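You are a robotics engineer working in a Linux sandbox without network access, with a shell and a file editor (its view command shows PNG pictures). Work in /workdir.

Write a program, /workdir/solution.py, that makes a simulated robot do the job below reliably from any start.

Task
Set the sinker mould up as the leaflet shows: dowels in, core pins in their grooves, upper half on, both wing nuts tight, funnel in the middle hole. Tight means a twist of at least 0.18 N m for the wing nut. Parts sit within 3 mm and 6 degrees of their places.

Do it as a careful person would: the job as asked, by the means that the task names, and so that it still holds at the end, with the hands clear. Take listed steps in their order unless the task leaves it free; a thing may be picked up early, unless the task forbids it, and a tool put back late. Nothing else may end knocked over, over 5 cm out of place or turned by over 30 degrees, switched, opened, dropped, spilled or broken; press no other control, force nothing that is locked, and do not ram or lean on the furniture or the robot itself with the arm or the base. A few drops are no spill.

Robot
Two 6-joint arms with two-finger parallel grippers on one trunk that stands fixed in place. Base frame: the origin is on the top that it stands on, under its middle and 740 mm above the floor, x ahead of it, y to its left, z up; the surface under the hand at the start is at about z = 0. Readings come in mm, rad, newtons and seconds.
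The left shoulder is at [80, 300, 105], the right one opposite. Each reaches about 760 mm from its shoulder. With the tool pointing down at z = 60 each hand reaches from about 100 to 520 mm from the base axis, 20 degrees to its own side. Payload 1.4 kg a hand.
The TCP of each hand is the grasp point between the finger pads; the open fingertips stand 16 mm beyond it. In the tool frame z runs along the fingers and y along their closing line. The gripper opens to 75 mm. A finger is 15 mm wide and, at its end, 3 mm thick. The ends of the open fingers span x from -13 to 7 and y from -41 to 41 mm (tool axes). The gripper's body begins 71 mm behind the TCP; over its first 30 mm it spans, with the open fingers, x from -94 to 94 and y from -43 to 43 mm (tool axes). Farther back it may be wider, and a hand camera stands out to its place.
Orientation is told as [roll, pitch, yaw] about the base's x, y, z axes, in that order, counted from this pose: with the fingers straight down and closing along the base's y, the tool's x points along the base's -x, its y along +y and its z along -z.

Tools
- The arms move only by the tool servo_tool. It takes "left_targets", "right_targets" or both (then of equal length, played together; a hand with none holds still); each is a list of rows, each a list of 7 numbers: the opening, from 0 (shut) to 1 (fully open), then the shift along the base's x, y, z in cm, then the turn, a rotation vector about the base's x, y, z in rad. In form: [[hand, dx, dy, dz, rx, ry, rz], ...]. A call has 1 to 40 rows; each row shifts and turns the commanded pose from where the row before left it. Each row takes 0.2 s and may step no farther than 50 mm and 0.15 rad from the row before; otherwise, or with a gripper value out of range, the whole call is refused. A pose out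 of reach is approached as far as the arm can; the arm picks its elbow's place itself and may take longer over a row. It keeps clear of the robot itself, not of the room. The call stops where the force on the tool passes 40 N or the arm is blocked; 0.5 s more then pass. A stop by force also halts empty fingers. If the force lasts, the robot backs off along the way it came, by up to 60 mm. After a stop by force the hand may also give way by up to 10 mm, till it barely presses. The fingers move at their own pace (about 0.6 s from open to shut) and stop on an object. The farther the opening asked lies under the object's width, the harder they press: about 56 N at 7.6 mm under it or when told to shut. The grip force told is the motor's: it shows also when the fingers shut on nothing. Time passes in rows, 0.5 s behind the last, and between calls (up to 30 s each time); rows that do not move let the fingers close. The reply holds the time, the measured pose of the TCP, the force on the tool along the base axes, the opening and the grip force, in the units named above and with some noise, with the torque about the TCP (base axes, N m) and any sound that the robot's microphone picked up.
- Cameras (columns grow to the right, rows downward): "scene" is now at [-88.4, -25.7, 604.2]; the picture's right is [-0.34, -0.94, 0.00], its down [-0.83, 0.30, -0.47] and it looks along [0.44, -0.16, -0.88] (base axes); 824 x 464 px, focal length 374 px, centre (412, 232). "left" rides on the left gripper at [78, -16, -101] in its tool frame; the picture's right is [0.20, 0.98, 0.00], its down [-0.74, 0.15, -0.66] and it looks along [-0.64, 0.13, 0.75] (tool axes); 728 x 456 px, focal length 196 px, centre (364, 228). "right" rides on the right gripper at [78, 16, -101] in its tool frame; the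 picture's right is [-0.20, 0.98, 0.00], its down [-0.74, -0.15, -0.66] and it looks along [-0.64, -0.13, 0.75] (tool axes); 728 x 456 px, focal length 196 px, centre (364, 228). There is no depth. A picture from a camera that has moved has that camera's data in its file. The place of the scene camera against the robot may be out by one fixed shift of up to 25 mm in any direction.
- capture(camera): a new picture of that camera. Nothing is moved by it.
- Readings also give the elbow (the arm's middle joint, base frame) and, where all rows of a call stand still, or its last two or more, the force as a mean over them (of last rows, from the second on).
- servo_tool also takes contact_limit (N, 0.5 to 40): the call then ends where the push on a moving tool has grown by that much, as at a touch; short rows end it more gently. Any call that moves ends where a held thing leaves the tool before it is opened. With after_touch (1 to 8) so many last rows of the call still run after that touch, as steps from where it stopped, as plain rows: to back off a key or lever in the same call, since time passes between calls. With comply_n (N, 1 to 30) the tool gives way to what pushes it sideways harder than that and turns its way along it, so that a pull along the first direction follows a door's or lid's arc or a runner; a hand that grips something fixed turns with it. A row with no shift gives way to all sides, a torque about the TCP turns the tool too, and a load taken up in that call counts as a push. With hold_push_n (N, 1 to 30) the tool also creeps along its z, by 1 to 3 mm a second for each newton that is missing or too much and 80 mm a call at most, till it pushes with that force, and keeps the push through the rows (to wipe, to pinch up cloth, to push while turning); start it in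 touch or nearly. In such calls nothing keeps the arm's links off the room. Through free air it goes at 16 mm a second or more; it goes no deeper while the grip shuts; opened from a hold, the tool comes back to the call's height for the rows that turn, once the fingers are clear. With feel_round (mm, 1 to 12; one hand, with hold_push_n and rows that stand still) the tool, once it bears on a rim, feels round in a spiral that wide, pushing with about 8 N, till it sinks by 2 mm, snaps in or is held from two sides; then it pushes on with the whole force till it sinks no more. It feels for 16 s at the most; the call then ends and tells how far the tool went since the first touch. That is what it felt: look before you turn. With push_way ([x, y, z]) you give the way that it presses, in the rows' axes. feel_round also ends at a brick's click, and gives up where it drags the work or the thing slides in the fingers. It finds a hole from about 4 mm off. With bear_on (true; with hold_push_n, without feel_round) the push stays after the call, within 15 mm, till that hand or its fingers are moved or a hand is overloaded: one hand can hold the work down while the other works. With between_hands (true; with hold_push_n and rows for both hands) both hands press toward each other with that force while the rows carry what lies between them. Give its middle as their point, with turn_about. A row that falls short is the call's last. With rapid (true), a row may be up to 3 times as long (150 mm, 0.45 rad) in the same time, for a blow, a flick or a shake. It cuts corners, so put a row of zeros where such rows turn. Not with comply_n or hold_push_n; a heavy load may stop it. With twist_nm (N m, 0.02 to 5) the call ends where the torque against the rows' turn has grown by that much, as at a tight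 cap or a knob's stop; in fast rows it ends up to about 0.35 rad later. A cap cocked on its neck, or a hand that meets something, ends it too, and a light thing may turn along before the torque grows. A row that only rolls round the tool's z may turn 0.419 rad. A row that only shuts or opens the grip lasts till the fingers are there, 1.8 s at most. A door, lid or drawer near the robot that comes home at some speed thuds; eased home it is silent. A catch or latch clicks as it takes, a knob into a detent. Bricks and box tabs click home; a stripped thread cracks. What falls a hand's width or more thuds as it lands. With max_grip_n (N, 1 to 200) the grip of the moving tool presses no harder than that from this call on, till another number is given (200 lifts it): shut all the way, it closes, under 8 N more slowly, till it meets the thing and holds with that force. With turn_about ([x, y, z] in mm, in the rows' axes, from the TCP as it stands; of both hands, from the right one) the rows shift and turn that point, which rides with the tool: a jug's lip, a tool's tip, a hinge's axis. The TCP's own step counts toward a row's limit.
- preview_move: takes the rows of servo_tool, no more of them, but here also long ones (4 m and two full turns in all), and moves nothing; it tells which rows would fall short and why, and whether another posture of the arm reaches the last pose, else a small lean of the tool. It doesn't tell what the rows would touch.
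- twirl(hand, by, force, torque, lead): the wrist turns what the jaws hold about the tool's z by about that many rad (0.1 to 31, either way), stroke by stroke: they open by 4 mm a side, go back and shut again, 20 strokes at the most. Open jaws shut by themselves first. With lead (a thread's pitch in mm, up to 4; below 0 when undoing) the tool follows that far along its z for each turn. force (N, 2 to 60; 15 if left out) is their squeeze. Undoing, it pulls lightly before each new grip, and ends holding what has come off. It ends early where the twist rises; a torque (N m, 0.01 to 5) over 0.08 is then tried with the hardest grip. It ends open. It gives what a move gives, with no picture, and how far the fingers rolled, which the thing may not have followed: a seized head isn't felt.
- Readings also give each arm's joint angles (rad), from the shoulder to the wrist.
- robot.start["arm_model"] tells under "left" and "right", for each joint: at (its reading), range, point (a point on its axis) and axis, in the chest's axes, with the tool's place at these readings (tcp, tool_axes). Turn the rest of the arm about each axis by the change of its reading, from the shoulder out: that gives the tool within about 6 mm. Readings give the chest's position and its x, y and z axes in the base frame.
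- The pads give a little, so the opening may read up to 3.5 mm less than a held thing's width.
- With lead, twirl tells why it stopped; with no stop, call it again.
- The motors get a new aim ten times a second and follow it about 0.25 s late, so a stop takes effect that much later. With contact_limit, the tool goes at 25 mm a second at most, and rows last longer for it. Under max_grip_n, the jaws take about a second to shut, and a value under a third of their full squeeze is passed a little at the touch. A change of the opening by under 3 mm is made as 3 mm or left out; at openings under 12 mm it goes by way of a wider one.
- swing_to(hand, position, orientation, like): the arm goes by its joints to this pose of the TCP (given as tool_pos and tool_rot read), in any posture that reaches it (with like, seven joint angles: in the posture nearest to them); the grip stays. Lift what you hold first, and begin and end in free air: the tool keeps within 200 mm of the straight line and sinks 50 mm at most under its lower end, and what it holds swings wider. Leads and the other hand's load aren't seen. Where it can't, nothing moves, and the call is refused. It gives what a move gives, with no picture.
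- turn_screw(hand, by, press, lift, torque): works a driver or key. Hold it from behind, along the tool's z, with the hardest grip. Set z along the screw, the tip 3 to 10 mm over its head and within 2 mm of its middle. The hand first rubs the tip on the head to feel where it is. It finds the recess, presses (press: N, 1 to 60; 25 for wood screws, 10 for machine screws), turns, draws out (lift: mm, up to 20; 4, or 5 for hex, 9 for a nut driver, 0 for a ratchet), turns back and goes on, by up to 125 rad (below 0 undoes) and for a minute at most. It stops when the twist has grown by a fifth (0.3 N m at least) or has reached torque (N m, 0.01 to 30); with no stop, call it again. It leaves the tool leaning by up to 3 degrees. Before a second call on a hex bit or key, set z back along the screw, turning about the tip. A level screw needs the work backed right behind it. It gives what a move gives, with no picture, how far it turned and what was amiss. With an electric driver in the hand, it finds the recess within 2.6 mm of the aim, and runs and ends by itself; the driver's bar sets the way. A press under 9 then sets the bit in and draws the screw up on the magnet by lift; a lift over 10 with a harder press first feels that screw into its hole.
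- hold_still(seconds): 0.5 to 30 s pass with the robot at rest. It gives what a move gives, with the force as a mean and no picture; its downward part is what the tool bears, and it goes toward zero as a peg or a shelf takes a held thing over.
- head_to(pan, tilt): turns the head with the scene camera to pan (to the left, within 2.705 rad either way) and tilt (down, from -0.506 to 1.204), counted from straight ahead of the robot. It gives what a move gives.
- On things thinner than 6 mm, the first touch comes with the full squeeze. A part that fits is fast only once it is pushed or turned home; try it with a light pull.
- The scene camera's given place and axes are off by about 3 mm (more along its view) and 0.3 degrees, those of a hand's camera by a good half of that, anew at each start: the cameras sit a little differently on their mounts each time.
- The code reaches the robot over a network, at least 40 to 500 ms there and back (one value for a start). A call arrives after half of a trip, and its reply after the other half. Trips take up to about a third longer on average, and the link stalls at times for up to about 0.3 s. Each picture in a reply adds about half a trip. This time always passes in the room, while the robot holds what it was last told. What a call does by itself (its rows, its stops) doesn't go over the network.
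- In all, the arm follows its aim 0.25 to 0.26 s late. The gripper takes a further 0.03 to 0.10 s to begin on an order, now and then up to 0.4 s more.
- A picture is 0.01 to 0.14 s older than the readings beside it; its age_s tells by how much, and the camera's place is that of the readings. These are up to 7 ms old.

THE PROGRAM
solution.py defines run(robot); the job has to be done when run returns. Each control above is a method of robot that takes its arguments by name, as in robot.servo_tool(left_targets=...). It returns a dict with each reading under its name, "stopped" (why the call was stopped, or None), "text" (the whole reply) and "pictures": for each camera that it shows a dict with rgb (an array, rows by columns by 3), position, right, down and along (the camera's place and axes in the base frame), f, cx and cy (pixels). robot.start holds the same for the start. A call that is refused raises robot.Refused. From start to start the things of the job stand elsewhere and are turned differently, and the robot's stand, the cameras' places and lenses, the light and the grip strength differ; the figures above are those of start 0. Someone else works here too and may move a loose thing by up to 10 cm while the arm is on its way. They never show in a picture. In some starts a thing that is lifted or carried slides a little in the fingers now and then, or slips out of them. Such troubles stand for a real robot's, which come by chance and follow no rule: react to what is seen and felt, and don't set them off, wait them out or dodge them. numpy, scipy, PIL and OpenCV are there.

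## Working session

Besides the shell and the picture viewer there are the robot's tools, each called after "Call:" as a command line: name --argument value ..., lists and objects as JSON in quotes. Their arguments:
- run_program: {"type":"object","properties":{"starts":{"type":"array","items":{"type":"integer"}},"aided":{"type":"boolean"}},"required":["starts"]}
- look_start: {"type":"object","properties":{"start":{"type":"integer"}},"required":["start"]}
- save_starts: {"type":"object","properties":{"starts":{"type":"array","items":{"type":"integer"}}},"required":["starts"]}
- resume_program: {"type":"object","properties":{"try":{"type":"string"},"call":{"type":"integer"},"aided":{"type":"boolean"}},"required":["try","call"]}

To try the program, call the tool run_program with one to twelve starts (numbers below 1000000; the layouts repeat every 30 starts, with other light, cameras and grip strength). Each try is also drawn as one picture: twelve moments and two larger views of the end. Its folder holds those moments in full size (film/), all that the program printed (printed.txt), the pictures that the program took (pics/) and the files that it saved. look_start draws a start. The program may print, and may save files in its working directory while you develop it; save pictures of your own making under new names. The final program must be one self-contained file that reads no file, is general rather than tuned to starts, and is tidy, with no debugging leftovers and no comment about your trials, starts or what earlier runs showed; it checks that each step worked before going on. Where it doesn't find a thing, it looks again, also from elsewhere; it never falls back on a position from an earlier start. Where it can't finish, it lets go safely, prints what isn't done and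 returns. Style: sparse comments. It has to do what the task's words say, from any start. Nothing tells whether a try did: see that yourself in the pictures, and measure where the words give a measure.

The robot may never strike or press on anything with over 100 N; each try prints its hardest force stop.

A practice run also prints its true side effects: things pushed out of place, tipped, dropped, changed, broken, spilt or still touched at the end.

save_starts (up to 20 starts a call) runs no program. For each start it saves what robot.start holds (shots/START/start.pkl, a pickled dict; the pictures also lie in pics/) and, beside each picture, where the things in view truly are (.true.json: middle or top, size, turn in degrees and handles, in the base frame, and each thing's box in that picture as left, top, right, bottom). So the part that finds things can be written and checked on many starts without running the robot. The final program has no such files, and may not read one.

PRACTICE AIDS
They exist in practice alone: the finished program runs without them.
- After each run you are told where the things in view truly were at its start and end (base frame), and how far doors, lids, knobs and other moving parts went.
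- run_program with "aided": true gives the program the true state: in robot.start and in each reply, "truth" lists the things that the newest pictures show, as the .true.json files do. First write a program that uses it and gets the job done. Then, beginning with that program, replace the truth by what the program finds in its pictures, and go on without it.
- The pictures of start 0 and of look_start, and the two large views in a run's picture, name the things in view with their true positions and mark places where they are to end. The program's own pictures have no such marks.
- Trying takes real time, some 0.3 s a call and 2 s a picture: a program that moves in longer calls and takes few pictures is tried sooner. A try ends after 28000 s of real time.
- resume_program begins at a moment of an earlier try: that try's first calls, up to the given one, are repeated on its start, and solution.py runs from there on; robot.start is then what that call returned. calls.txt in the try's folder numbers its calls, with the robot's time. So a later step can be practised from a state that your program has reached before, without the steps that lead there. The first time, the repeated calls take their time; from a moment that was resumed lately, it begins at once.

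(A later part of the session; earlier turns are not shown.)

```bash
cd /workdir; cat src/h_plan.py src/i_eyes.py src/k_job.py
```

```text
# ---------------------------------------------------------------- choosing hands, grips and places to regrip

BACK_OFF, PLAY, FARE = 34.0, 3.0, 4.0
MOULD_SPOTS = [vec(MOULD_X, y, UPPER_TOP) for y in (-32, 32)]
SLANTS = {(DOWEL, True): [0, -6, 6, -12, 12], (NUT, True): [0, -10, 10, -20, 20], (NUT, False): [0, 30],
          (FUNNEL, False): [0, 25, 45]}


def backed(T, distance=BACK_OFF):
    return T @ pose(p=(0, 0, -distance))


class Station:
    """Where a part is taken or put: its possible poses there, a cost for each, and how far it rises clear."""

    def __init__(self, kind, poses, lift, costs=0.0, rest=None, grips=None, hands=None, alike=None):
        poses, alike = np.reshape(poses, (-1, 4, 4)), kind.alike if alike is None else alike
        self.poses = (poses[:, None] @ alike).reshape(-1, 4, 4)
        self.costs = np.repeat(np.broadcast_to(costs, len(poses)), len(alike))
        self.kind, self.lift, self.rest = kind, lift, poses[0] if rest is None else rest
        self.grips, self.hands = np.ones(len(kind.grips), bool) if grips is None else grips, hands
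        self.final, self.upright = False, 0


def stance_costs(hand, T, width, lift, relief):
    """How awkward it is for the hand to stand at each of these poses with the part; inf where it can't."""
    cost = np.full(len(T), np.inf)
    extremes = grid((7, -7), (-width / 2, width / 2), [14]), grid((-94, 97), (-29, 29), (-62, -97))[[0, 2, 5, 7]]
    k = np.flatnonzero(T[:, 2, 2] < -0.4)
    k = k[relief.headroom(T[k], np.vstack(extremes), [0])[0] > 0.8]
    if not len(k):
        return cost
    margin = np.min([hand.margin(T[k]), hand.margin(shifted(T[k], lift * Z)) + 0.02, hand.margin(backed(T[k])) + 0.04], 0)
    k, margin = k[margin > 0.06], margin[margin > 0.06]
    cloud = hand_cloud(width + 2 * PLAY)
    room = relief.headroom(T[k], cloud, (2, 4, 7, 11, 16))
    keep = room[0] > 0.8
    k, margin, room = k[keep], margin[keep], room[:, keep]
    T, outward = T[k], (T[k, :3, 3] - hand.foot()) * (1, 1, 0)
    on_way = np.minimum(*(relief.headroom(S, cloud[::2], [4])[0] for S in (backed(T), backed(T, BACK_OFF / 2))))
    shoulder = hand.foot() * (1, 1, 0) + 20 * unit(outward) + 90 * Z
    to_shoulder = norm((apply(T, cloud[cloud[:, 2] < -60][::3]) - shoulder[:, None]) * (1, 1, 0.5)).min(-1)
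    reach = 3 * ramp(margin, 0.3, 0.06) ** 2 + ramp(norm(outward), 380, 560) + 5 * ramp(to_shoulder, 88, 68)
    tight = 0.5 * ramp(room[0], 3.5, 0.8) + vec(1.5, 0.6, 0.3) @ (room[1:4] < 0.8) + 3 * (on_way < 2) + 5 * (room[4] < -60)
    facing_away = ramp(np.sum(unit(T[:, :2, 3]) * -T[:, :2, 0], 1), -0.3, 1)
    cost[k] = reach + tight + 1.5 * np.arccos(np.minimum(-T[:, 2, 2], 1)) ** 2 + 0.25 * facing_away
    return cost


def station_costs(hand, station, relief, wanted=True):
    """For each grip, its least cost at the station and the pose of the part that goes with it."""
    kind = station.kind
    costs, poses = np.full(len(kind.grips), np.inf), np.zeros((len(kind.grips), 4, 4))
    wanted = wanted & (station.hands is None or hand in station.hands)
    for width in np.unique(kind.widths[station.grips & wanted]):
        g = np.flatnonzero(station.grips & wanted & (kind.widths == width))
        T = (station.poses[None] @ kind.grips[g, None]).reshape(-1, 4, 4)
        lean = station.upright * (1 + T[:, 2, 2])
        table = stance_costs(hand, T, width, station.lift, relief) + np.where(lean < 3.5, lean, np.inf)
        table = table.reshape(len(g), -1) + station.costs
        costs[g], poses[g] = table.min(1), station.poses[table.argmin(1)]
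    return costs, poses


def free_spots(hands, relief, kind, count=7):
    """Level places with room round them, well within reach and spread out; those for both arms come first."""
    P = grid(np.arange(-210, 131, 10), np.arange(-340, 341, 10), [0])
    P[:, 2] = relief.height(P)
    ring = P[:, None] + lathe((kind.radius - 2, 0), (0, 0), n=10)
    level = np.all(abs(relief.height(ring, 11) - P[:, 2:]) < 0.5, 1) & np.all(abs(relief.height(ring) - P[:, 2:]) < 0.5, 1)
    P = P[level & (P[:, 2] < BOARD_TOP + 1)]
    reach = np.array([norm((P - hand.foot())[:, :2]) for hand in hands])
    around = P[:, None] + lathe((50, 0), (80, 0), (110, 0), n=12)
    merit = np.sum(ramp(reach, 450, 380) * ramp(reach, 190, 260), 0) + 0.3 * (P[:, 2] > 1)
    merit -= np.mean(np.minimum(relief.height(around, 16) - P[:, 2:], 70).clip(0), 1) / 25 + norm(P[:, :2]) / 1000
    spots = []
    while len(spots) < count and len(P):
        spots.append(P[merit.argmax()])
        merit = merit - 1.2 * ramp(norm(P - spots[-1]), 170, 30)
    return spots


def stopovers(hands, relief, kind):
    """Stations where the part may be set down and taken anew. Let go a little aslant, some parts settle by themselves."""
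    out, spots = [], free_spots(hands, relief, kind, 6 if kind is NUT else 4)
    if kind is NUT:
        spots += [spot for spot in MOULD_SPOTS if abs(relief.height(spot, 16) - spot[2]) < 2]
    alike = kind.alike[abs(kind.alike[:, 1, 1]) > 0.999]
    for rest in kind.rests[:2]:
        upright = abs(rest[2, 2]) > 0.99
        slants = np.radians(SLANTS.get((kind, upright), [0]))
        axis = unit(np.cross(rest[2, :3], Z)) if not upright else Y if kind.round else X
        spins = circle(24) if kind.round and upright else [0]
        turns = [pose(about(Z, spin) @ about(axis, slant)) for spin in spins for slant in slants]
        costs = np.tile((6 if kind is DOWEL else 2.5) * abs(slants), len(spins)) + (kind is FUNNEL) * upright
        for spot in spots:
            for yaw in circle(12)[:1 if kind.round and upright else 6 if upright else 12]:
                T = shifted(pose(about(Z, yaw)) @ rest, spot)
                poses = [grounded(kind, T @ turn, relief) for turn in turns]
                out.append((Station(kind, poses, 20, costs, T, alike=alike),
                            Station(kind, T, 20, alike=None if upright else alike)))
    return out


class Move:
    """One hand takes a part from one pose with one grip and puts it in another at a station."""

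    def __init__(self, cost, hand, g, start, end, station, lift):
        self.cost, self.hand, self.start, self.end, self.station, self.lift = cost, hand, start, end, station, lift
        self.grip, self.width = station.kind.grips[g], station.kind.widths[g]


def prospects(hands, relief, goal):
    """The stopovers, each with the cost of going on from there to the goal."""
    kind, nodes = goal.kind, stopovers(hands, relief, goal.kind)
    ahead = np.array([station_costs(hand, goal, relief)[0] for hand in hands])
    for depth in range(3):
        onward = np.array([np.min([station_costs(hand, regrip, relief, np.isfinite(a))[0] + a + kind.costs + FARE
                                   for hand, a in zip(hands, ahead)]) for _, regrip in nodes])
        for k in np.argsort(onward)[:30 * (depth < 2)]:
            ahead = np.minimum(ahead, [station_costs(hand, nodes[k][0], relief)[0] + onward[k] for hand in hands])
    return [(put, cost) for (put, _), cost in zip(nodes, onward) if np.isfinite(cost)]


def cheapest(hands, relief, start, ends, shunned):
    """The cheapest move to one of the (station, further cost) pairs, or None. shunned lists tool poses that failed."""
    kind, best = start.kind, None
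    for hand in hands:
        taking, starts = station_costs(hand, start, relief)
        for T in shunned:
            taking += 2.5 * (norm((starts @ kind.grips - T)[:, :3, :3].reshape(-1, 9)) < 0.4)
        for station, further in ends if np.isfinite(taking).any() else ():
            putting, poses = station_costs(hand, station, relief, np.isfinite(taking))
            costs = taking + putting + kind.costs + FARE + further + norm((poses - starts)[:, :3, 3]) / 300
            g = costs.argmin()
            if costs[g] < (best.cost if best else np.inf):
                best = Move(costs[g], hand, g, starts[g], poses[g], station, start.lift)
    return best


def plan(hands, relief, T, goal, shunned):
    """The first move on the cheapest way from pose T to the goal station, or None."""
    start = Station(goal.kind, levelled(goal.kind, T, relief), 40 if goal.kind is UPPER else 20)
    move = cheapest(hands, relief, start, [(goal, 0)], shunned)
    if move and move.cost < 2 * FARE + 1.5:
        return move
    stops = prospects(hands, relief, goal)
    move = cheapest(hands, relief, start, [(goal, 0)] + stops, shunned)
    failures = sum(norm((S - T)[:3, 3]) < 35 for S in shunned)
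    if goal.kind is not UPPER and stops and (move is None or failures > 1):
        return fetch(hands, relief, goal.kind, T, stops, shunned) or move
    return move


def pinched(kind, T):
    """A stand-in for the kind whose grips are all the ways to pinch it from above as it lies at T."""
    P, holds = np.vstack([skin(piece, 1.3) for piece in kind.pieces]) @ T[:3, :3].T, []
    xs, zs = np.arange(-20, 21, 2.0), np.arange(-20, 5, 2.0)
    places = grid(xs, [0], zs)
    for R in hand_pose((0, 0, 0), *grid(circle(24), degrees(-30, 30, 30)).T)[:, :3, :3]:
        Q = np.float32(P @ R)
        x, z = Q[:, 0] - np.float32(xs[:, None, None]), Q[:, 2] - np.float32(zs[:, None])
        between = (z < 15) & (x < FINGER_FRONT) & (x > np.interp(-z, -FINGER[:, 0], FINGER[:, 2]))
        reach = np.array([np.where(between, s * Q[:, 1], -50).max(-1) for s in (1, -1)])
        touch = [between & (s * Q[:, 1] > side[..., None] - 0.5) for s, side in zip((1, -1), reach)]
        a, b = (np.float32(t) @ Q / np.maximum(t.sum(-1), 1)[..., None] for t in touch)
        skew = norm((a - b)[..., ::2]) / np.maximum(reach.sum(0), 1)
        near = np.ones((3, 3), np.uint8)
        most, least = (np.array([f(side, near) for side in reach]) for f in (cv2.dilate, cv2.erode))
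        cost = 25 * cv2.dilate(skew, near) ** 2 + (reach - least).max(0) ** 2 / 2 + norm((a + b)[..., ::2]) / 20
        for k in np.flatnonzero((cost < 6) & (least.sum(0) > 2.5) & (most.sum(0) < 60)):
            high, low = most.reshape(2, -1)[:, k]
            grip = pose(T[:3, :3].T @ R) @ pose(p=places[k] + (high - low) / 2 * Y)
            holds.append((grip, 2 * np.ceil((high + low) / 2), cost.flat[k]))
    other = copy.copy(kind)
    other.grips, other.widths, other.costs = (np.array(column) for column in zip(*holds))
    other.alike = np.eye(4)[None]
    return other


def fetch(hands, relief, kind, T, stops, shunned):
    """A move that only brings the part out to a stopover, as it lies."""
    poses, costs = [], []
    for station, onward in stops:
        M = (station.rest @ kind.alike @ inv(T))[:, :3, :3]
        turns = about(Z, np.arctan2(M[:, 1, 0] - M[:, 0, 1], M[:, 0, 0] + M[:, 1, 1]))
        unlike = norm((M - turns).reshape(-1, 9))
        if station.rest[2, 3] < MOULD_TOP:
            S = pose(turns[unlike.argmin()] @ T[:3, :3], station.rest[:3, 3])
            poses.append(shifted(grounded(kind, S, relief), 1.2 * Z))
            costs.append(onward + 5 * unlike.min())
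    other, best = pinched(kind, T), np.argsort(costs)[:16]
    end = Station(other, np.array(poses)[best], 20, np.array(costs)[best])
    return cheapest(hands, relief, Station(other, T, 20), [(end, 0)], shunned)


def levelled(kind, T, relief):
    """A lying wing nut is gripped as if its wings were level, though it may have rolled a little."""
    if kind is NUT and abs(T[2, 2]) < 0.25 and abs(T[2, 0]) < 0.5:
        axis = unit(T[:3, 2] * (1, 1, 0))
        flat = pose(np.c_[np.cross(Z, axis), Z, axis], T[:3, 3] * (1, 1, 0) + (relief.height(T[:3, 3]) + 7.8) * Z)
        if abs(flat[2, 3] - T[2, 3]) < 2.5:
            return flat
    if kind.round and abs(T[2, 2]) < 0.95:
        return T @ pose(about(Z, np.arctan2(T[2, 1], T[2, 0])))
    return T


def free_yaws(hand, stud):
    """The headings that the hand can take above a stud."""
    yaws = np.arctan2(*(stud - hand.foot())[1::-1]) + degrees(-180, 180, 5)
    return yaws[hand.margin(hand_pose((*stud[:2], STUD_TOP + 30), yaws)) > 0.05]


def turners(hands, stud):
    """The hands that can give a wing nut half a turn on this stud."""
    counts = [len(free_yaws(hand, stud)) for hand in hands]
    return [hand for hand, count in zip(hands, counts) if count >= min(42, max(counts))]


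def goal_station(hands, kind, T):
    """The station at which a part that belongs at T is let go."""
    if kind is DOWEL:
        station = Station(kind, shifted(T, 3 * Z), 20, rest=T)
    elif kind is NUT:
        square = (kind.grips[:, 2, 2] < -0.999) & (kind.costs == 0)
        station = Station(kind, pose(about(Z, circle(24)[:12]), (*T[:2, 3], STUD_TOP + 10.5)), 12, rest=T, grips=square,
                          hands=turners(hands, T[:3, 3]))
    else:
        station = Station(kind, shifted(T, {PIN: -2 * X, UPPER: -Z, FUNNEL: -Z}[kind]), 40 if kind is UPPER else 20, rest=T)
    station.final, station.upright = True, 5 if kind is PIN else 35
    return station


# ---------------------------------------------------------------- finding the parts and keeping track of them

FIRST_LOOKS = [(-40, 130, -0.6), (-60, 70, -1.7), (-60, 150, 0.6), (90, 130, 0), (60, 60, -0.9),
               (-40, -130, 0.6), (-60, -70, 1.7), (-60, -150, -0.6), (-130, -230, 0), (30, -260, 0), (110, -110, 0.6)]
MORE_LOOKS = [(x, y, turn) for x in (-170, -50, 70, 150) for y in (-340, -230, -120, 0, 120, 230, 340) for turn in (-0.8, 0.8)]


class Lost(Trouble):
    pass


class Missed(Trouble):
    pass


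class Gone(Trouble):
    pass


def differs(kind, A, B):
    turn = norm(rotvec(A @ kind.alike @ inv(B))).min()
    return norm((A - B)[:3, 3]) > 3 or turn > 0.3


class Eyes:
    def __init__(self, bench):
        self.bench = bench

    def glance(self, point, distance, heading=None, earlier=()):
        """A picture of the point by whichever hand is better placed, or None."""
        bench = self.bench
        for hand in sorted(bench.hands, key=lambda hand: norm(hand.foot() - point) - 80 * (not hand.parked)):
            T = bench.viewpoint(hand, point, distance, heading, earlier)
            if T is not None:
                try:
                    hand.opening = 1.0
                    bench.travel(hand, T)
                except Trouble:
                    continue
                return bench.look(hand)
        return None

    def candidates(self, kind, views):
        """Poses of parts of this kind that are not yet known, best first."""
        solids, relief, found = self.bench.backdrop(), self.bench.relief(), []
        cells = grid(np.arange(-270, 330, 3), np.arange(-450, 450, 3), [0])
        for spot in hot_spots([masked(view, kind, solids) for view in views], kind, relief, cells, len(SEATS[kind]) + 4):
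            centre = spot + (relief.height(spot) + 12) * Z
            near = sorted((view for view in views if view.shows(centre)),
                          key=lambda view: norm(view.T[:3, 3] - centre) / view.f)[:3]
            if near and centre[2] < 110:
                found.append(locate([masked(view, kind, solids, centre) for view in near], kind, spot, relief))
        found = sorted((row for row in found if row[0] > 0.3), key=lambda row: -row[0])
        return [T for k, (_, T) in enumerate(found) if all(norm(T[:3, 3] - S[:3, 3]) > 11 for _, S in found[:k])]

    def clear_views(self, part, views):
        solids = self.bench.backdrop([part])
        return [masked(view, part.kind, solids, part.mark) for view in views]

    def examine(self, part):
        """Look at a part closely from two sides and place it anew. False if it isn't there."""
        part.views, score, spot, likely = [], 0, part.mark, [part.T]
        for _ in range(3):
            view = self.glance(part.mark, 45, None, part.views)
            if view is None or not view.shows(part.mark):
                continue
            part.views.append(view)
            score, T = locate(self.clear_views(part, part.views), part.kind, spot, self.bench.relief([part]), likely)
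            note('examine', part, score, T)
            if score > 0.4:
                spot = apply(T, part.kind.mark)
            if len(part.views) > 1 and not 0.3 < score < 0.68:
                break
        if len(part.views) < 2 or score < part.kind.sure:
            return False
        part.T = T
        return True

    def refresh(self, part, view):
        """Refine a part's pose with one more picture; it must still be where it was."""
        kind, views = part.kind, self.clear_views(part, part.views[-2:] + [view])
        T = fit(views, kind, part.T, (2, 2, 0.5, 0.02, 0.02, 0.1))
        last = agreement(views[-1:], kind, T)
        note('refresh', part, last, T)
        if last < 0.3 or norm(T[:3, 3] - part.place) > 4:
            raise Lost('the %s is not where it was' % kind.name)
        part.T = T
        if last < 0.7:
            score, other = locate(views, kind, part.mark, self.bench.relief([part]))
            if score > agreement(views, kind, T) + 0.08 and differs(kind, T, other):
                part.T = other
                raise Lost('the %s does not lie as it seemed to' % kind.name)

    def apparent(self, part, view):
        """How far the part seems shifted in this picture, as far as that may be believed."""
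        T = fit(self.clear_views(part, [view]), part.kind, part.T, (1.5, 1.5, 1.5, 0.01, 0.01, 0.01))
        doubt = max(view.doubt, 1.2 * (part.kind is NUT))
        return (T[:3, 3] - part.place) * doubt ** 2 / (doubt ** 2 + 0.4)

    def confirm(self, part, views):
        """Whether the views show the part just where it was last seen."""
        views = self.clear_views(part, views)
        T = fit(views, part.kind, part.T, NEAR)
        note('confirm', part, agreement(views, part.kind, T), T, (T[:3, 3] - part.place).round(1))
        return agreement(views, part.kind, T) > part.kind.sure and norm((T[:3, 3] - part.place) * (1, 1, 0.6)) < 1.2

    def find_again(self, part):
        self.bench.parts.remove(part)
        if not self.search(part.kind, part.place):
            raise Gone('a %s cannot be found' % part.kind.name)
        self.bench.parts[-1].handled = part.handled

    def adopt(self, kind, views):
        """Add what the views show of the missing parts of a kind, where a close look bears it out."""
        bench = self.bench
        for T in self.candidates(kind, views)[:len(SEATS[kind]) + 2]:
            if len(bench.every(kind)) < len(SEATS[kind]):
                bench.parts.append(Part(kind, T))
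                if not self.examine(bench.parts[-1]):
                    bench.parts.pop()
        return len(bench.every(kind)) == len(SEATS[kind])

    def search(self, kind, near=vec(0, -200, 0)):
        """Look round, first near the given place, till all parts of the kind are known. The hands keep high meanwhile."""
        looks = sorted(MORE_LOOKS, key=lambda look: norm(vec(*look[:2]) - near[:2]))
        looks = [(*near[:2], -0.8), (*near[:2], 0.8)] + looks[::2] + looks[1::2]
        self.bench.clearance = 42
        for k in range(0, len(looks), 3):
            views = [self.glance(vec(x, y, 0), 125, heading) for x, y, heading in looks[k:k + 3]]
            found = self.adopt(kind, [view for view in views if view is not None] + [self.bench.overview()])
            if found:
                break
        self.bench.clearance = CLEARANCE
        return found

    def survey(self):
        bench = self.bench
        bench.find_leaflet(bench.overview())
        for hand in bench.hands:
            hand.find_mount([(bench.robot.capture(camera=hand.side)['pictures'][hand.side], hand.gap) for _ in range(2)])
        bench.parts = [Part(kind, T) for kind, poses in STORED.items() for T in poses]
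        views = [self.glance(vec(x, y, 0), 125, heading) for x, y, heading in FIRST_LOOKS]
        views = [view for view in views if view is not None] + [bench.overview()]
        for kind in (FUNNEL, NUT, DOWEL):
            if not self.adopt(kind, views):
                self.search(kind)


# ---------------------------------------------------------------- the job

STEPS = [(kind, seat) for kind in (DOWEL, PIN, UPPER, NUT, FUNNEL) for seat in SEATS[kind]]


def seated(part, seat):
    """Whether a part sits at this seat; a wing nut may still be high on its stud."""
    kind, off = part.kind, part.place - seat[:3, 3]
    options = seat @ kind.alike
    if kind is UPPER:
        turn = norm(rotvec(options @ inv(part.T))).min()
    else:
        turn = np.arccos(np.minimum(options[:, :3, 2] @ part.T[:3, 2], 1)).min()
    if kind is NUT:
        return norm(off[:2]) < 2.5 and off[2] < 12 and turn < 0.2
    return norm(off * (1, 1, 0.7)) < 2.2 and turn < (0.03 if kind is UPPER else 0.085)


class Job:
    def __init__(self, robot):
        self.bench = Bench(robot)
        self.eyes = Eyes(self.bench)
        self.filled = [None] * len(STEPS)

    def next_part(self, kind, seat, shunned):
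        """A loose part of the kind, freshly looked at, and the first move for it; no move if it is at the seat."""
        bench, goal = self.bench, goal_station(self.bench.hands, kind, seat)
        loose = [part for part in bench.every(kind) if not part.done]
        if not loose and not self.eyes.search(kind):
            raise Gone('a %s cannot be found' % kind.name)
        loose = [part for part in bench.every(kind) if not part.done]
        for part in sorted(loose, key=lambda part: (not part.handled, norm(part.place - seat[:3, 3]))):
            unsure = part.handled or kind is NUT or not part.views
            if unsure and not (self.eyes.examine(part) or part.handled and self.eyes.examine(part)):
                self.eyes.find_again(part)
                raise Lost('the %s was not where it had been' % kind.name)
            if seated(part, seat):
                return part, None
            move = plan(bench.hands, bench.relief([part]), part.T, goal, shunned)
            if move:
                return part, move
            part.views, part.refusals = [], part.refusals + 1
        raise NoWay('no grip reaches the %s' % kind.name)

    def fill(self, kind, seat):
        """Bring a part of this kind to the seat, by as many moves as it takes."""
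        shunned, setbacks = [], 0
        for _ in range(26):
            carry = None
            try:
                part, move = self.next_part(kind, seat, shunned)
                part.handled = True
                if move:
                    say('PLAN', kind.name, '%.1f' % move.cost, move.hand.side, move.width, show(move.start @ move.grip), '->', show(move.end @ move.grip), move.station.final)
                    carry = Carry(self.eyes, part, move)
                    carry.take()
                    carry.put()
                    shunned = []
                    continue
                if kind is NUT and not part.tight:
                    Tightening(self.eyes, part, seat).run()
                    part.tight = True
                    continue
                if kind is NUT and part.place[2] > seat[2, 3] + 2.5:
                    part.tight = False
                    raise Trouble('the wing nut is stuck above its seat')
                part.done, part.views = True, []
                return part
            except Trouble as trouble:
                print('Setback: %s.' % trouble)
                setbacks += 1
                if carry:
                    shunned.append(move.start @ move.grip)
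                    carry.give_up()
                if setbacks > 8 or isinstance(trouble, Gone):
                    raise
        raise Trouble('the %s does not stay in its place' % kind.name)

    def review(self):
        """Look over what is in place and still in sight; what has shifted counts as not done."""
        covered = self.filled[len(SEATS[DOWEL] + SEATS[PIN])] is not None
        views = []
        for _ in range(2):
            views += [view for view in [self.eyes.glance(vec(MOULD_X - 15, 0, MOULD_TOP), 90, None, views)] if view]
        for k, (part, (kind, seat)) in enumerate(zip(self.filled, STEPS)):
            if part and not (covered and kind in (DOWEL, PIN)):
                part.done = self.eyes.confirm(part, views) or (self.eyes.examine(part) and seated(part, seat))
                if not part.done:
                    self.filled[k], part.tight = None, False

    def run(self):
        self.eyes.survey()
        for stage in (len(SEATS[DOWEL] + SEATS[PIN]), len(STEPS)):
            for _ in range(4):
                for k, step in enumerate(STEPS[:stage]):
                    self.filled[k] = self.filled[k] or self.fill(*step)
                self.review()
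                if all(self.filled[:stage]):
                    break
            else:
                raise Trouble('parts keep leaving their places')

    def finish(self):
        for hand in self.bench.hands:
            try:
                hand.grip(75)
                self.bench.park(hand)
            except Trouble as trouble:
                print('The %s hand is not parked: %s.' % (hand.side, trouble))


def run(robot):
    job = None
    try:
        job = Job(robot)
        job.run()
    except Trouble as trouble:
        print('Cannot go on: %s.' % trouble)
    if job:
        job.finish()
    left = [kind.name for k, (kind, _) in enumerate(STEPS) if not (job and job.filled[k])]
    print('Not done: %s.' % ', '.join(left) if left else 'The mould is set up.')
```

```bash
cd /workdir; cat src/b_view.py src/c_board.py
```

```text
# Colour steps (inside minus outside) that mark each kind of edge.
BRIGHT, DARK = vec(0.2, 0.4, 0.4), vec(-0.33, -0.33, -0.33)
METAL_ON_MAT, WOOD_ON_MAT, MAT_ON_WOOD, DARK_ON_MAT = vec(-0.3, 0.5, 0.6), vec(-0.3, 1.2, 0), vec(0.8, -1.6, 0.8), vec(-1, 0.5, 0)
DULL = vec(-0.7, -0.2, -0.1)
MAT_COLOUR = vec(125, 72, 56)

# A finger in the tool frame, level by level: z, its thickness, and x of the edge away from the camera.
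FINGER = vec((14.6, 2.1, -7.0), (6.6, 3.6, -14.5), (-1.4, 5.1, -20.7), (-9.4, 6.3, -25.9), (-17.4, 9.0, -31.2),
             (-27.4, 13.3, -37.8), (-37.4, 17.4, -66.0), (-47.4, 21.6, -90.0), (-66.0, 25.0, -94.0))
FINGER_FRONT, PAD_GIVE = 6.55, 0.6


class Edges:
    """Points on edges with their tangents, outward directions and colour steps."""

    def __init__(self, rows=()):
        self.rows = np.array(rows, float).reshape(-1, 15)

    def __add__(self, other):
        return Edges(np.vstack([self.rows, other.rows]))

    def __getitem__(self, keep):
        return Edges(self.rows[keep])

    point = property(lambda self: self.rows[:, 0:3])
    tangent = property(lambda self: self.rows[:, 3:6])
    outward = property(lambda self: self.rows[:, 6:9])
    step = property(lambda self: self.rows[:, 9:12])
    facing = property(lambda self: self.rows[:, 12:15])

    def moved(self, T):
        rows = self.rows.copy()
        rows[:, :3] = apply(T, self.point)
        for k in (3, 6, 12):
            rows[:, k:k + 3] = rows[:, k:k + 3] @ T[:3, :3].T
        return Edges(rows)


def line(a, b, outward, step, n, facing=(0, 0, 0)):
    a, b = vec(*a), vec(*b)
    return Edges([[*(a + (b - a) * (i + 0.5) / n), *unit(b - a), *outward, *step, *facing] for i in range(n)])


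def rectangle(x0, x1, y0, y1, z, step, n, facing=0):
    """With facing 1 (-1) an edge counts only while its side face is seen (hidden)."""
    sides = [((x0, y0, z), (x0, y1, z), -X, n[1]), ((x1, y0, z), (x1, y1, z), X, n[1]),
             ((x0, y0, z), (x1, y0, z), -Y, n[0]), ((x0, y1, z), (x1, y1, z), Y, n[0])]
    return sum((line(a, b, out, step, k, out * facing) for a, b, out, k in sides), Edges())


def ellipse(centre, rx, ry, step, n=12, skip=2.0):
    rows = []
    for t in (np.arange(n) + 0.5) * 2 * np.pi / n:
        c, s = np.cos(t), np.sin(t)
        if abs(c) < skip:
            rows.append([*(vec(*centre) + (rx * c, ry * s, 0)), *unit((-rx * s, ry * c, 0)),
                         *unit((ry * c, rx * s, 0)), *step, 0, 0, 0])
    return Edges(rows)


def box(x0, x1, y0, y1, z0, z1, T=np.eye(4)):
    return T @ pose(p=((x0 + x1) / 2, (y0 + y1) / 2, (z0 + z1) / 2)), vec(x1 - x0, y1 - y0, z1 - z0) / 2


def blocked(eye, P, boxes):
    """Which points lie behind one of the boxes."""
    out = np.zeros(len(P), bool)
    for T, half in boxes:
        B = inv(T)
        o, d = apply(B, eye), (P - eye) @ B[:3, :3].T + 1e-9
        t0, t1 = (0.6 - half - o) / d, (half - 0.6 - o) / d
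        near, far = np.minimum(t0, t1).max(1), np.maximum(t0, t1).min(1)
        out |= (near < far) & (near < 1) & (far > 0)
    return out


def camera_pose(picture):
    R = np.array([picture['right'], picture['down'], picture['along']]).T
    return pose(Rotation.from_matrix(R).as_matrix(), picture['position'])


def sample(image, uv):
    flat = uv.reshape(-1, uv.shape[-2], 2).astype(np.float32)
    out = cv2.remap(image, flat[..., 0], flat[..., 1], cv2.INTER_LINEAR, borderMode=cv2.BORDER_REPLICATE)
    return out.reshape(uv.shape[:-1] + image.shape[2:])


class View:
    """A picture together with the pose T of its camera."""

    def __init__(self, picture, T):
        self.picture, self.rgb = picture, cv2.GaussianBlur(picture['rgb'].astype(np.float32), (0, 0), 0.6)
        self.f, self.centre = picture['f'], vec(picture['cx'] - 0.5, picture['cy'])
        self.size = vec(*self.rgb.shape[1::-1])
        self.T, self.tool, self.maps, self.whole = T, None, {}, self
        self.hidden = np.zeros(self.rgb.shape[:2], np.uint8)

    def project(self, P, T=None):
        Q = apply(inv(self.T if T is None else T), P)
        return self.f * Q[..., :2] / np.maximum(Q[..., 2:], 1e-3) + self.centre

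    def rays(self, uv):
        d = (np.asarray(uv, float) - self.centre) / self.f
        return np.concatenate([d, np.ones_like(d[..., :1])], -1) @ self.T[:3, :3].T

    def on_plane(self, uv, z):
        d = self.rays(uv)
        return self.T[:3, 3] + d * (z - self.T[2, 3]) / np.minimum(d[..., 2:], -1e-3)

    def shows(self, P, border=3):
        uv = self.project(P)
        ok = np.all((uv > border) & (uv < self.size - 1 - border), axis=-1)
        ij = np.clip(uv, 0, self.size - 1).astype(int)
        return ok & (self.hidden[ij[..., 1], ij[..., 0]] == 0)

    def balance(self, spots, gains):
        """Scale the colours so that the mat has its own at these spots; with few in view, keep the old gains."""
        spots = spots[self.shows(spots)]
        if len(spots) > 60:
            colours = sample(self.rgb, self.project(spots))
            gains = MAT_COLOUR / np.median(colours[colours[:, 0] >= np.median(colours[:, 0]) * 0.85], axis=0)
        self.rgb *= np.float32(gains)
        return gains

    def fill(self, mask, P, value=1):
        Q = apply(inv(self.T), P)
        if (Q[:, 2] > 8).sum() >= 3:
            hull = cv2.convexHull(np.round(self.project(P[Q[:, 2] > 8]) * 16).astype(np.int32))
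            cv2.fillConvexPoly(mask, hull, value, shift=4)

    def hide_hand(self, tool, gap):
        self.tool, self.gap = tool, gap
        for s in (1, -1):
            for levels in (FINGER[:4], FINGER[3:6], FINGER[5:]):
                corners = [(x, s * (gap / 2 + PAD_GIVE + y), z) for z, thick, back in levels
                           for x, y in ((FINGER_FRONT, 0), (FINGER_FRONT, thick + max(0, -z - 30) / 8), (back, 0))]
                self.fill(self.hidden, apply(tool, corners))
        self.fill(self.hidden, apply(tool, [(x, y, z) for x in (-60, 12) for y in (-56, 56) for z in (-62, -200)]))
        self.hidden = cv2.dilate(self.hidden, np.ones((4, 4), np.uint8))

    def visible(self, edges, boxes=()):
        eye = self.T[:3, 3]
        keep = self.shows(edges.point) & (np.sum((eye - edges.point) * edges.facing, 1) >= 0)
        edges = edges[keep]
        return edges[~blocked(eye, edges.point, boxes)]

    def match(self, edges, reach, least=2.5, image=None):
        """Look across each edge for its colour step: gives points, image normals and found pixels."""
        uv = self.project(edges.point)
        along = self.project(edges.point + 0.2 * edges.tangent) - uv
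        along /= np.linalg.norm(along, axis=1, keepdims=True) + 1e-9
        normal = along[:, ::-1] * (1, -1)
        side = np.sum((self.project(edges.point + 0.2 * edges.outward) - uv) * normal, 1)
        normal *= np.where(side < 0, -1, 1)[:, None]
        if not len(uv):
            return edges.point, normal, uv
        s = np.arange(-reach - 1.5, reach + 1.6, 0.5)
        grid = uv[:, None] + s[:, None] * normal[:, None]
        image = self.rgb if image is None else image
        profile = sum(sample(image, grid + k * along[:, None]) for k in (-1, 0, 1)) / 3
        level = np.einsum('nsc,nc->ns', profile, edges.step) if profile.ndim == 3 else profile
        response, s = level[:, :-4] - level[:, 4:], s[2:-2]
        peak = (response[:, 1:-1] >= response[:, :-2]) & (response[:, 1:-1] > response[:, 2:])
        score = np.where(peak, np.minimum(response[:, 1:-1], 12 * least), 0) * np.exp(-(s[1:-1] / (reach + 1)) ** 2)
        k, i = score.argmax(1) + 1, np.arange(len(uv))
        a, b, c = response[i, k - 1], response[i, k], response[i, k + 1]
        found = uv + (s[k] + 0.25 * (a - c) / np.minimum(a - 2 * b + c, -1e-6))[:, None] * normal
        ij = np.clip(found, 0, self.size - 1).astype(int)
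        ok = (score.max(1) > 0) & (b > least) & (self.hidden[ij[:, 1], ij[:, 0]] == 0)
        return edges.point[ok], normal[ok], found[ok]

    def misfit(self, P, normal, found, about):
        """Pixel errors, and their change when the points are nudged about a centre."""
        Q = apply(inv(self.T), P)
        r = np.sum((self.f * Q[:, :2] / Q[:, 2:] + self.centre - found) * normal, 1)
        g = self.f / Q[:, 2:] * np.c_[normal, -np.sum(normal * Q[:, :2], 1) / Q[:, 2]] @ self.T[:3, :3].T
        return r, np.c_[g, np.cross(P - about, g)]


def robust_step(r, J, scale, info, offset, noise=0.7):
    """One weighted Gauss-Newton step with a prior of the given information, now off by offset."""
    w = np.maximum(1 - (r / scale) ** 2, 0) ** 2 / noise ** 2
    H = (J.T * w) @ J
    return -np.linalg.solve(H + info, (J.T * w) @ r + info @ offset), H


def register(view, edges, boxes, sigma=(4, 0.02), reaches=(7, 4, 2.5, 1.5)):
    """Move the view's camera till the edges fit. Gives the share that fits and the information."""
    start, info = view.T, np.diag(np.repeat(sigma, 3) ** -2.0)
    for reach in reaches:
        seen = view.visible(edges, boxes)
        found = view.match(seen, reach)
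        for scale in (1.5, 1.0, 0.7, 0.7):
            r, J = view.misfit(*found, view.T[:3, 3])
            e, H = robust_step(r, -J, max(scale * reach, 1.3), info, gap_to(start, view.T))
            view.T = nudged(view.T, e)
    good = int(np.sum(np.abs(r) < 1))
    return good, len(seen.rows), H


def search(view, edges, boxes, shift, turn, enough=0.8):
    """Register from many starting guesses and keep the best."""
    start, best = view.T, (-1, view.T)
    ways = [np.zeros(3), *np.eye(3), *-np.eye(3)]
    for e in (np.r_[shift * a, turn * b] for b in ways for a in ways):
        view.T = nudged(start, e)
        good, seen, _ = register(view, edges, boxes, (max(shift, 3), max(turn, 0.01)), (14, 9, 6, 4, 2.5, 1.5))
        if good > best[0]:
            best = (good, view.T)
        if good > 150 and good > enough * seen:
            break
    view.T = best[1]
    return register(view, edges, boxes, (10, 0.05), (3, 2, 1.5))


def finger_edges(gap):
    edges, y = Edges(), gap / 2 + PAD_GIVE
    for s in (1, -1):
        for k, ((z0, t0, b0), (z1, t1, b1)) in enumerate(zip(FINGER[:7], FINGER[1:8])):
            edges += line((FINGER_FRONT, s * (y + t0), z0), (FINGER_FRONT, s * (y + t1), z1), s * Y, DARK, 5)
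            if k < 5:
                edges += line((b0, s * y, z0), (b1, s * y, z1), -X, DARK, 5)
        edges += line((FINGER_FRONT, s * (y + 0.3), 14.6), (FINGER_FRONT, s * (y + 1.7), 14.6), Z, DARK, 3)
    return edges


# The casting board's own frame: origin on the table under its middle, x away from the robot, y to the left.
BOARD_TOP, MOULD_TOP, UPPER_TOP, STUD_TOP, MOULD_X = 14.0, 52.0, 70.0, 84.0, -60.0
DOWEL_HOLES = [vec(MOULD_X - 16 * s, 68 * s) for s in (-1, 1)]
STUDS = [vec(MOULD_X, 85 * s) for s in (-1, 1)]
GROOVES = [-49.5, -16.5, 16.5, 49.5]
PIN_RESTS = [(x, y) for x in (-73, 42) for y in (160, 210)]
UPPER_REST = pose(p=(65, 0, 30))
UPPER_SEAT = pose(p=(MOULD_X, 0, MOULD_TOP + 9))


def board_edges():
    edges = rectangle(-147, 147, -262, 262, 13.5, MAT_ON_WOOD, (50, 90))
    edges += rectangle(-125.9, -22.5, -117.4, 117.4, 29.7, DARK_ON_MAT, (20, 40), -1)
    edges += rectangle(-125.9, -22.5, -117.4, 117.4, 13.5, DARK_ON_MAT, (20, 40), 1)
    edges += rectangle(50, 100, -210, -160, 25.9, WOOD_ON_MAT, (12, 12))
    edges += ellipse((75, -185, 25.9), 8.5, 8.5, -WOOD_ON_MAT)
    edges += rectangle(-105, -65, -235, -145, 24, WOOD_ON_MAT, (10, 22))
    for y in (-165, -215):
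        edges += ellipse((-85, y, 24), 6.6, 6.6, -WOOD_ON_MAT)
    for y in (-66, 66):
        edges += rectangle(30, 100, y - 3, y + 3, 21, WOOD_ON_MAT, (20, 0), -1)
    for y in (-165, -232):
        edges += ellipse((-5, y, 21.5), 3.2, 3.2, WOOD_ON_MAT, 8)
    return edges


def mould_edges():
    edges = rectangle(MOULD_X - 28.2, MOULD_X + 28.2, -99.2, 99.2, MOULD_TOP, BRIGHT, (14, 44))
    for y in GROOVES:
        edges += ellipse((-62, y, MOULD_TOP), 16.4, 9.3, DARK, 24, 0.9)
    return edges


def upper_edges():
    edges = rectangle(-28.2, 28.2, -99.2, 99.2, 9, METAL_ON_MAT, (14, 44)) + ellipse((0, 0, 9), 8.1, 8.1, DARK)
    for s in (1, -1):
        edges += ellipse((-16 * s, 68 * s, 9), 6.1, 6.1, DARK) + ellipse((0, 85 * s, 9), 4.3, 4.3, DARK)
    return edges


def fixtures():
    """What stands fixed on the board, as boxes with their sorts."""
    metal = [box(-126, -22, -118, 118, 0, 29.7), box(MOULD_X - 28, MOULD_X + 28, -99, 99, 0, MOULD_TOP),
             box(-122, -116, -64, 64, 0, 45), box(MOULD_X - 14, MOULD_X + 14, -116, 116, 0, 41)]
    studs = [box(x - 4, x + 4, y - 4, y + 4, MOULD_TOP, STUD_TOP) for x, y in STUDS]
    wood = [box(-150, 150, -265, 265, -20, BOARD_TOP), box(50, 100, -210, -160, 0, 25.9), box(-105, -65, -235, -145, 0, 24)]
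    for x, y in PIN_RESTS:
        wood += [box(x - 39, x - 33, y - 10.5, y + 10.5, 0, 28), box(x + 27.5, x + 33.5, y - 6, y + 6, 0, 28)]
    wood += [box(30, 100, y - 3, y + 3, 0, 21) for y in (-66, 66)] + [box(-8, -2, y - 3, y + 3, 0, 21.5) for y in (-165, -232)]
    return [(solid, sort) for solids, sort in ((metal, 'grey'), (studs, 'stud'), (wood, 'wood')) for solid in solids]
```

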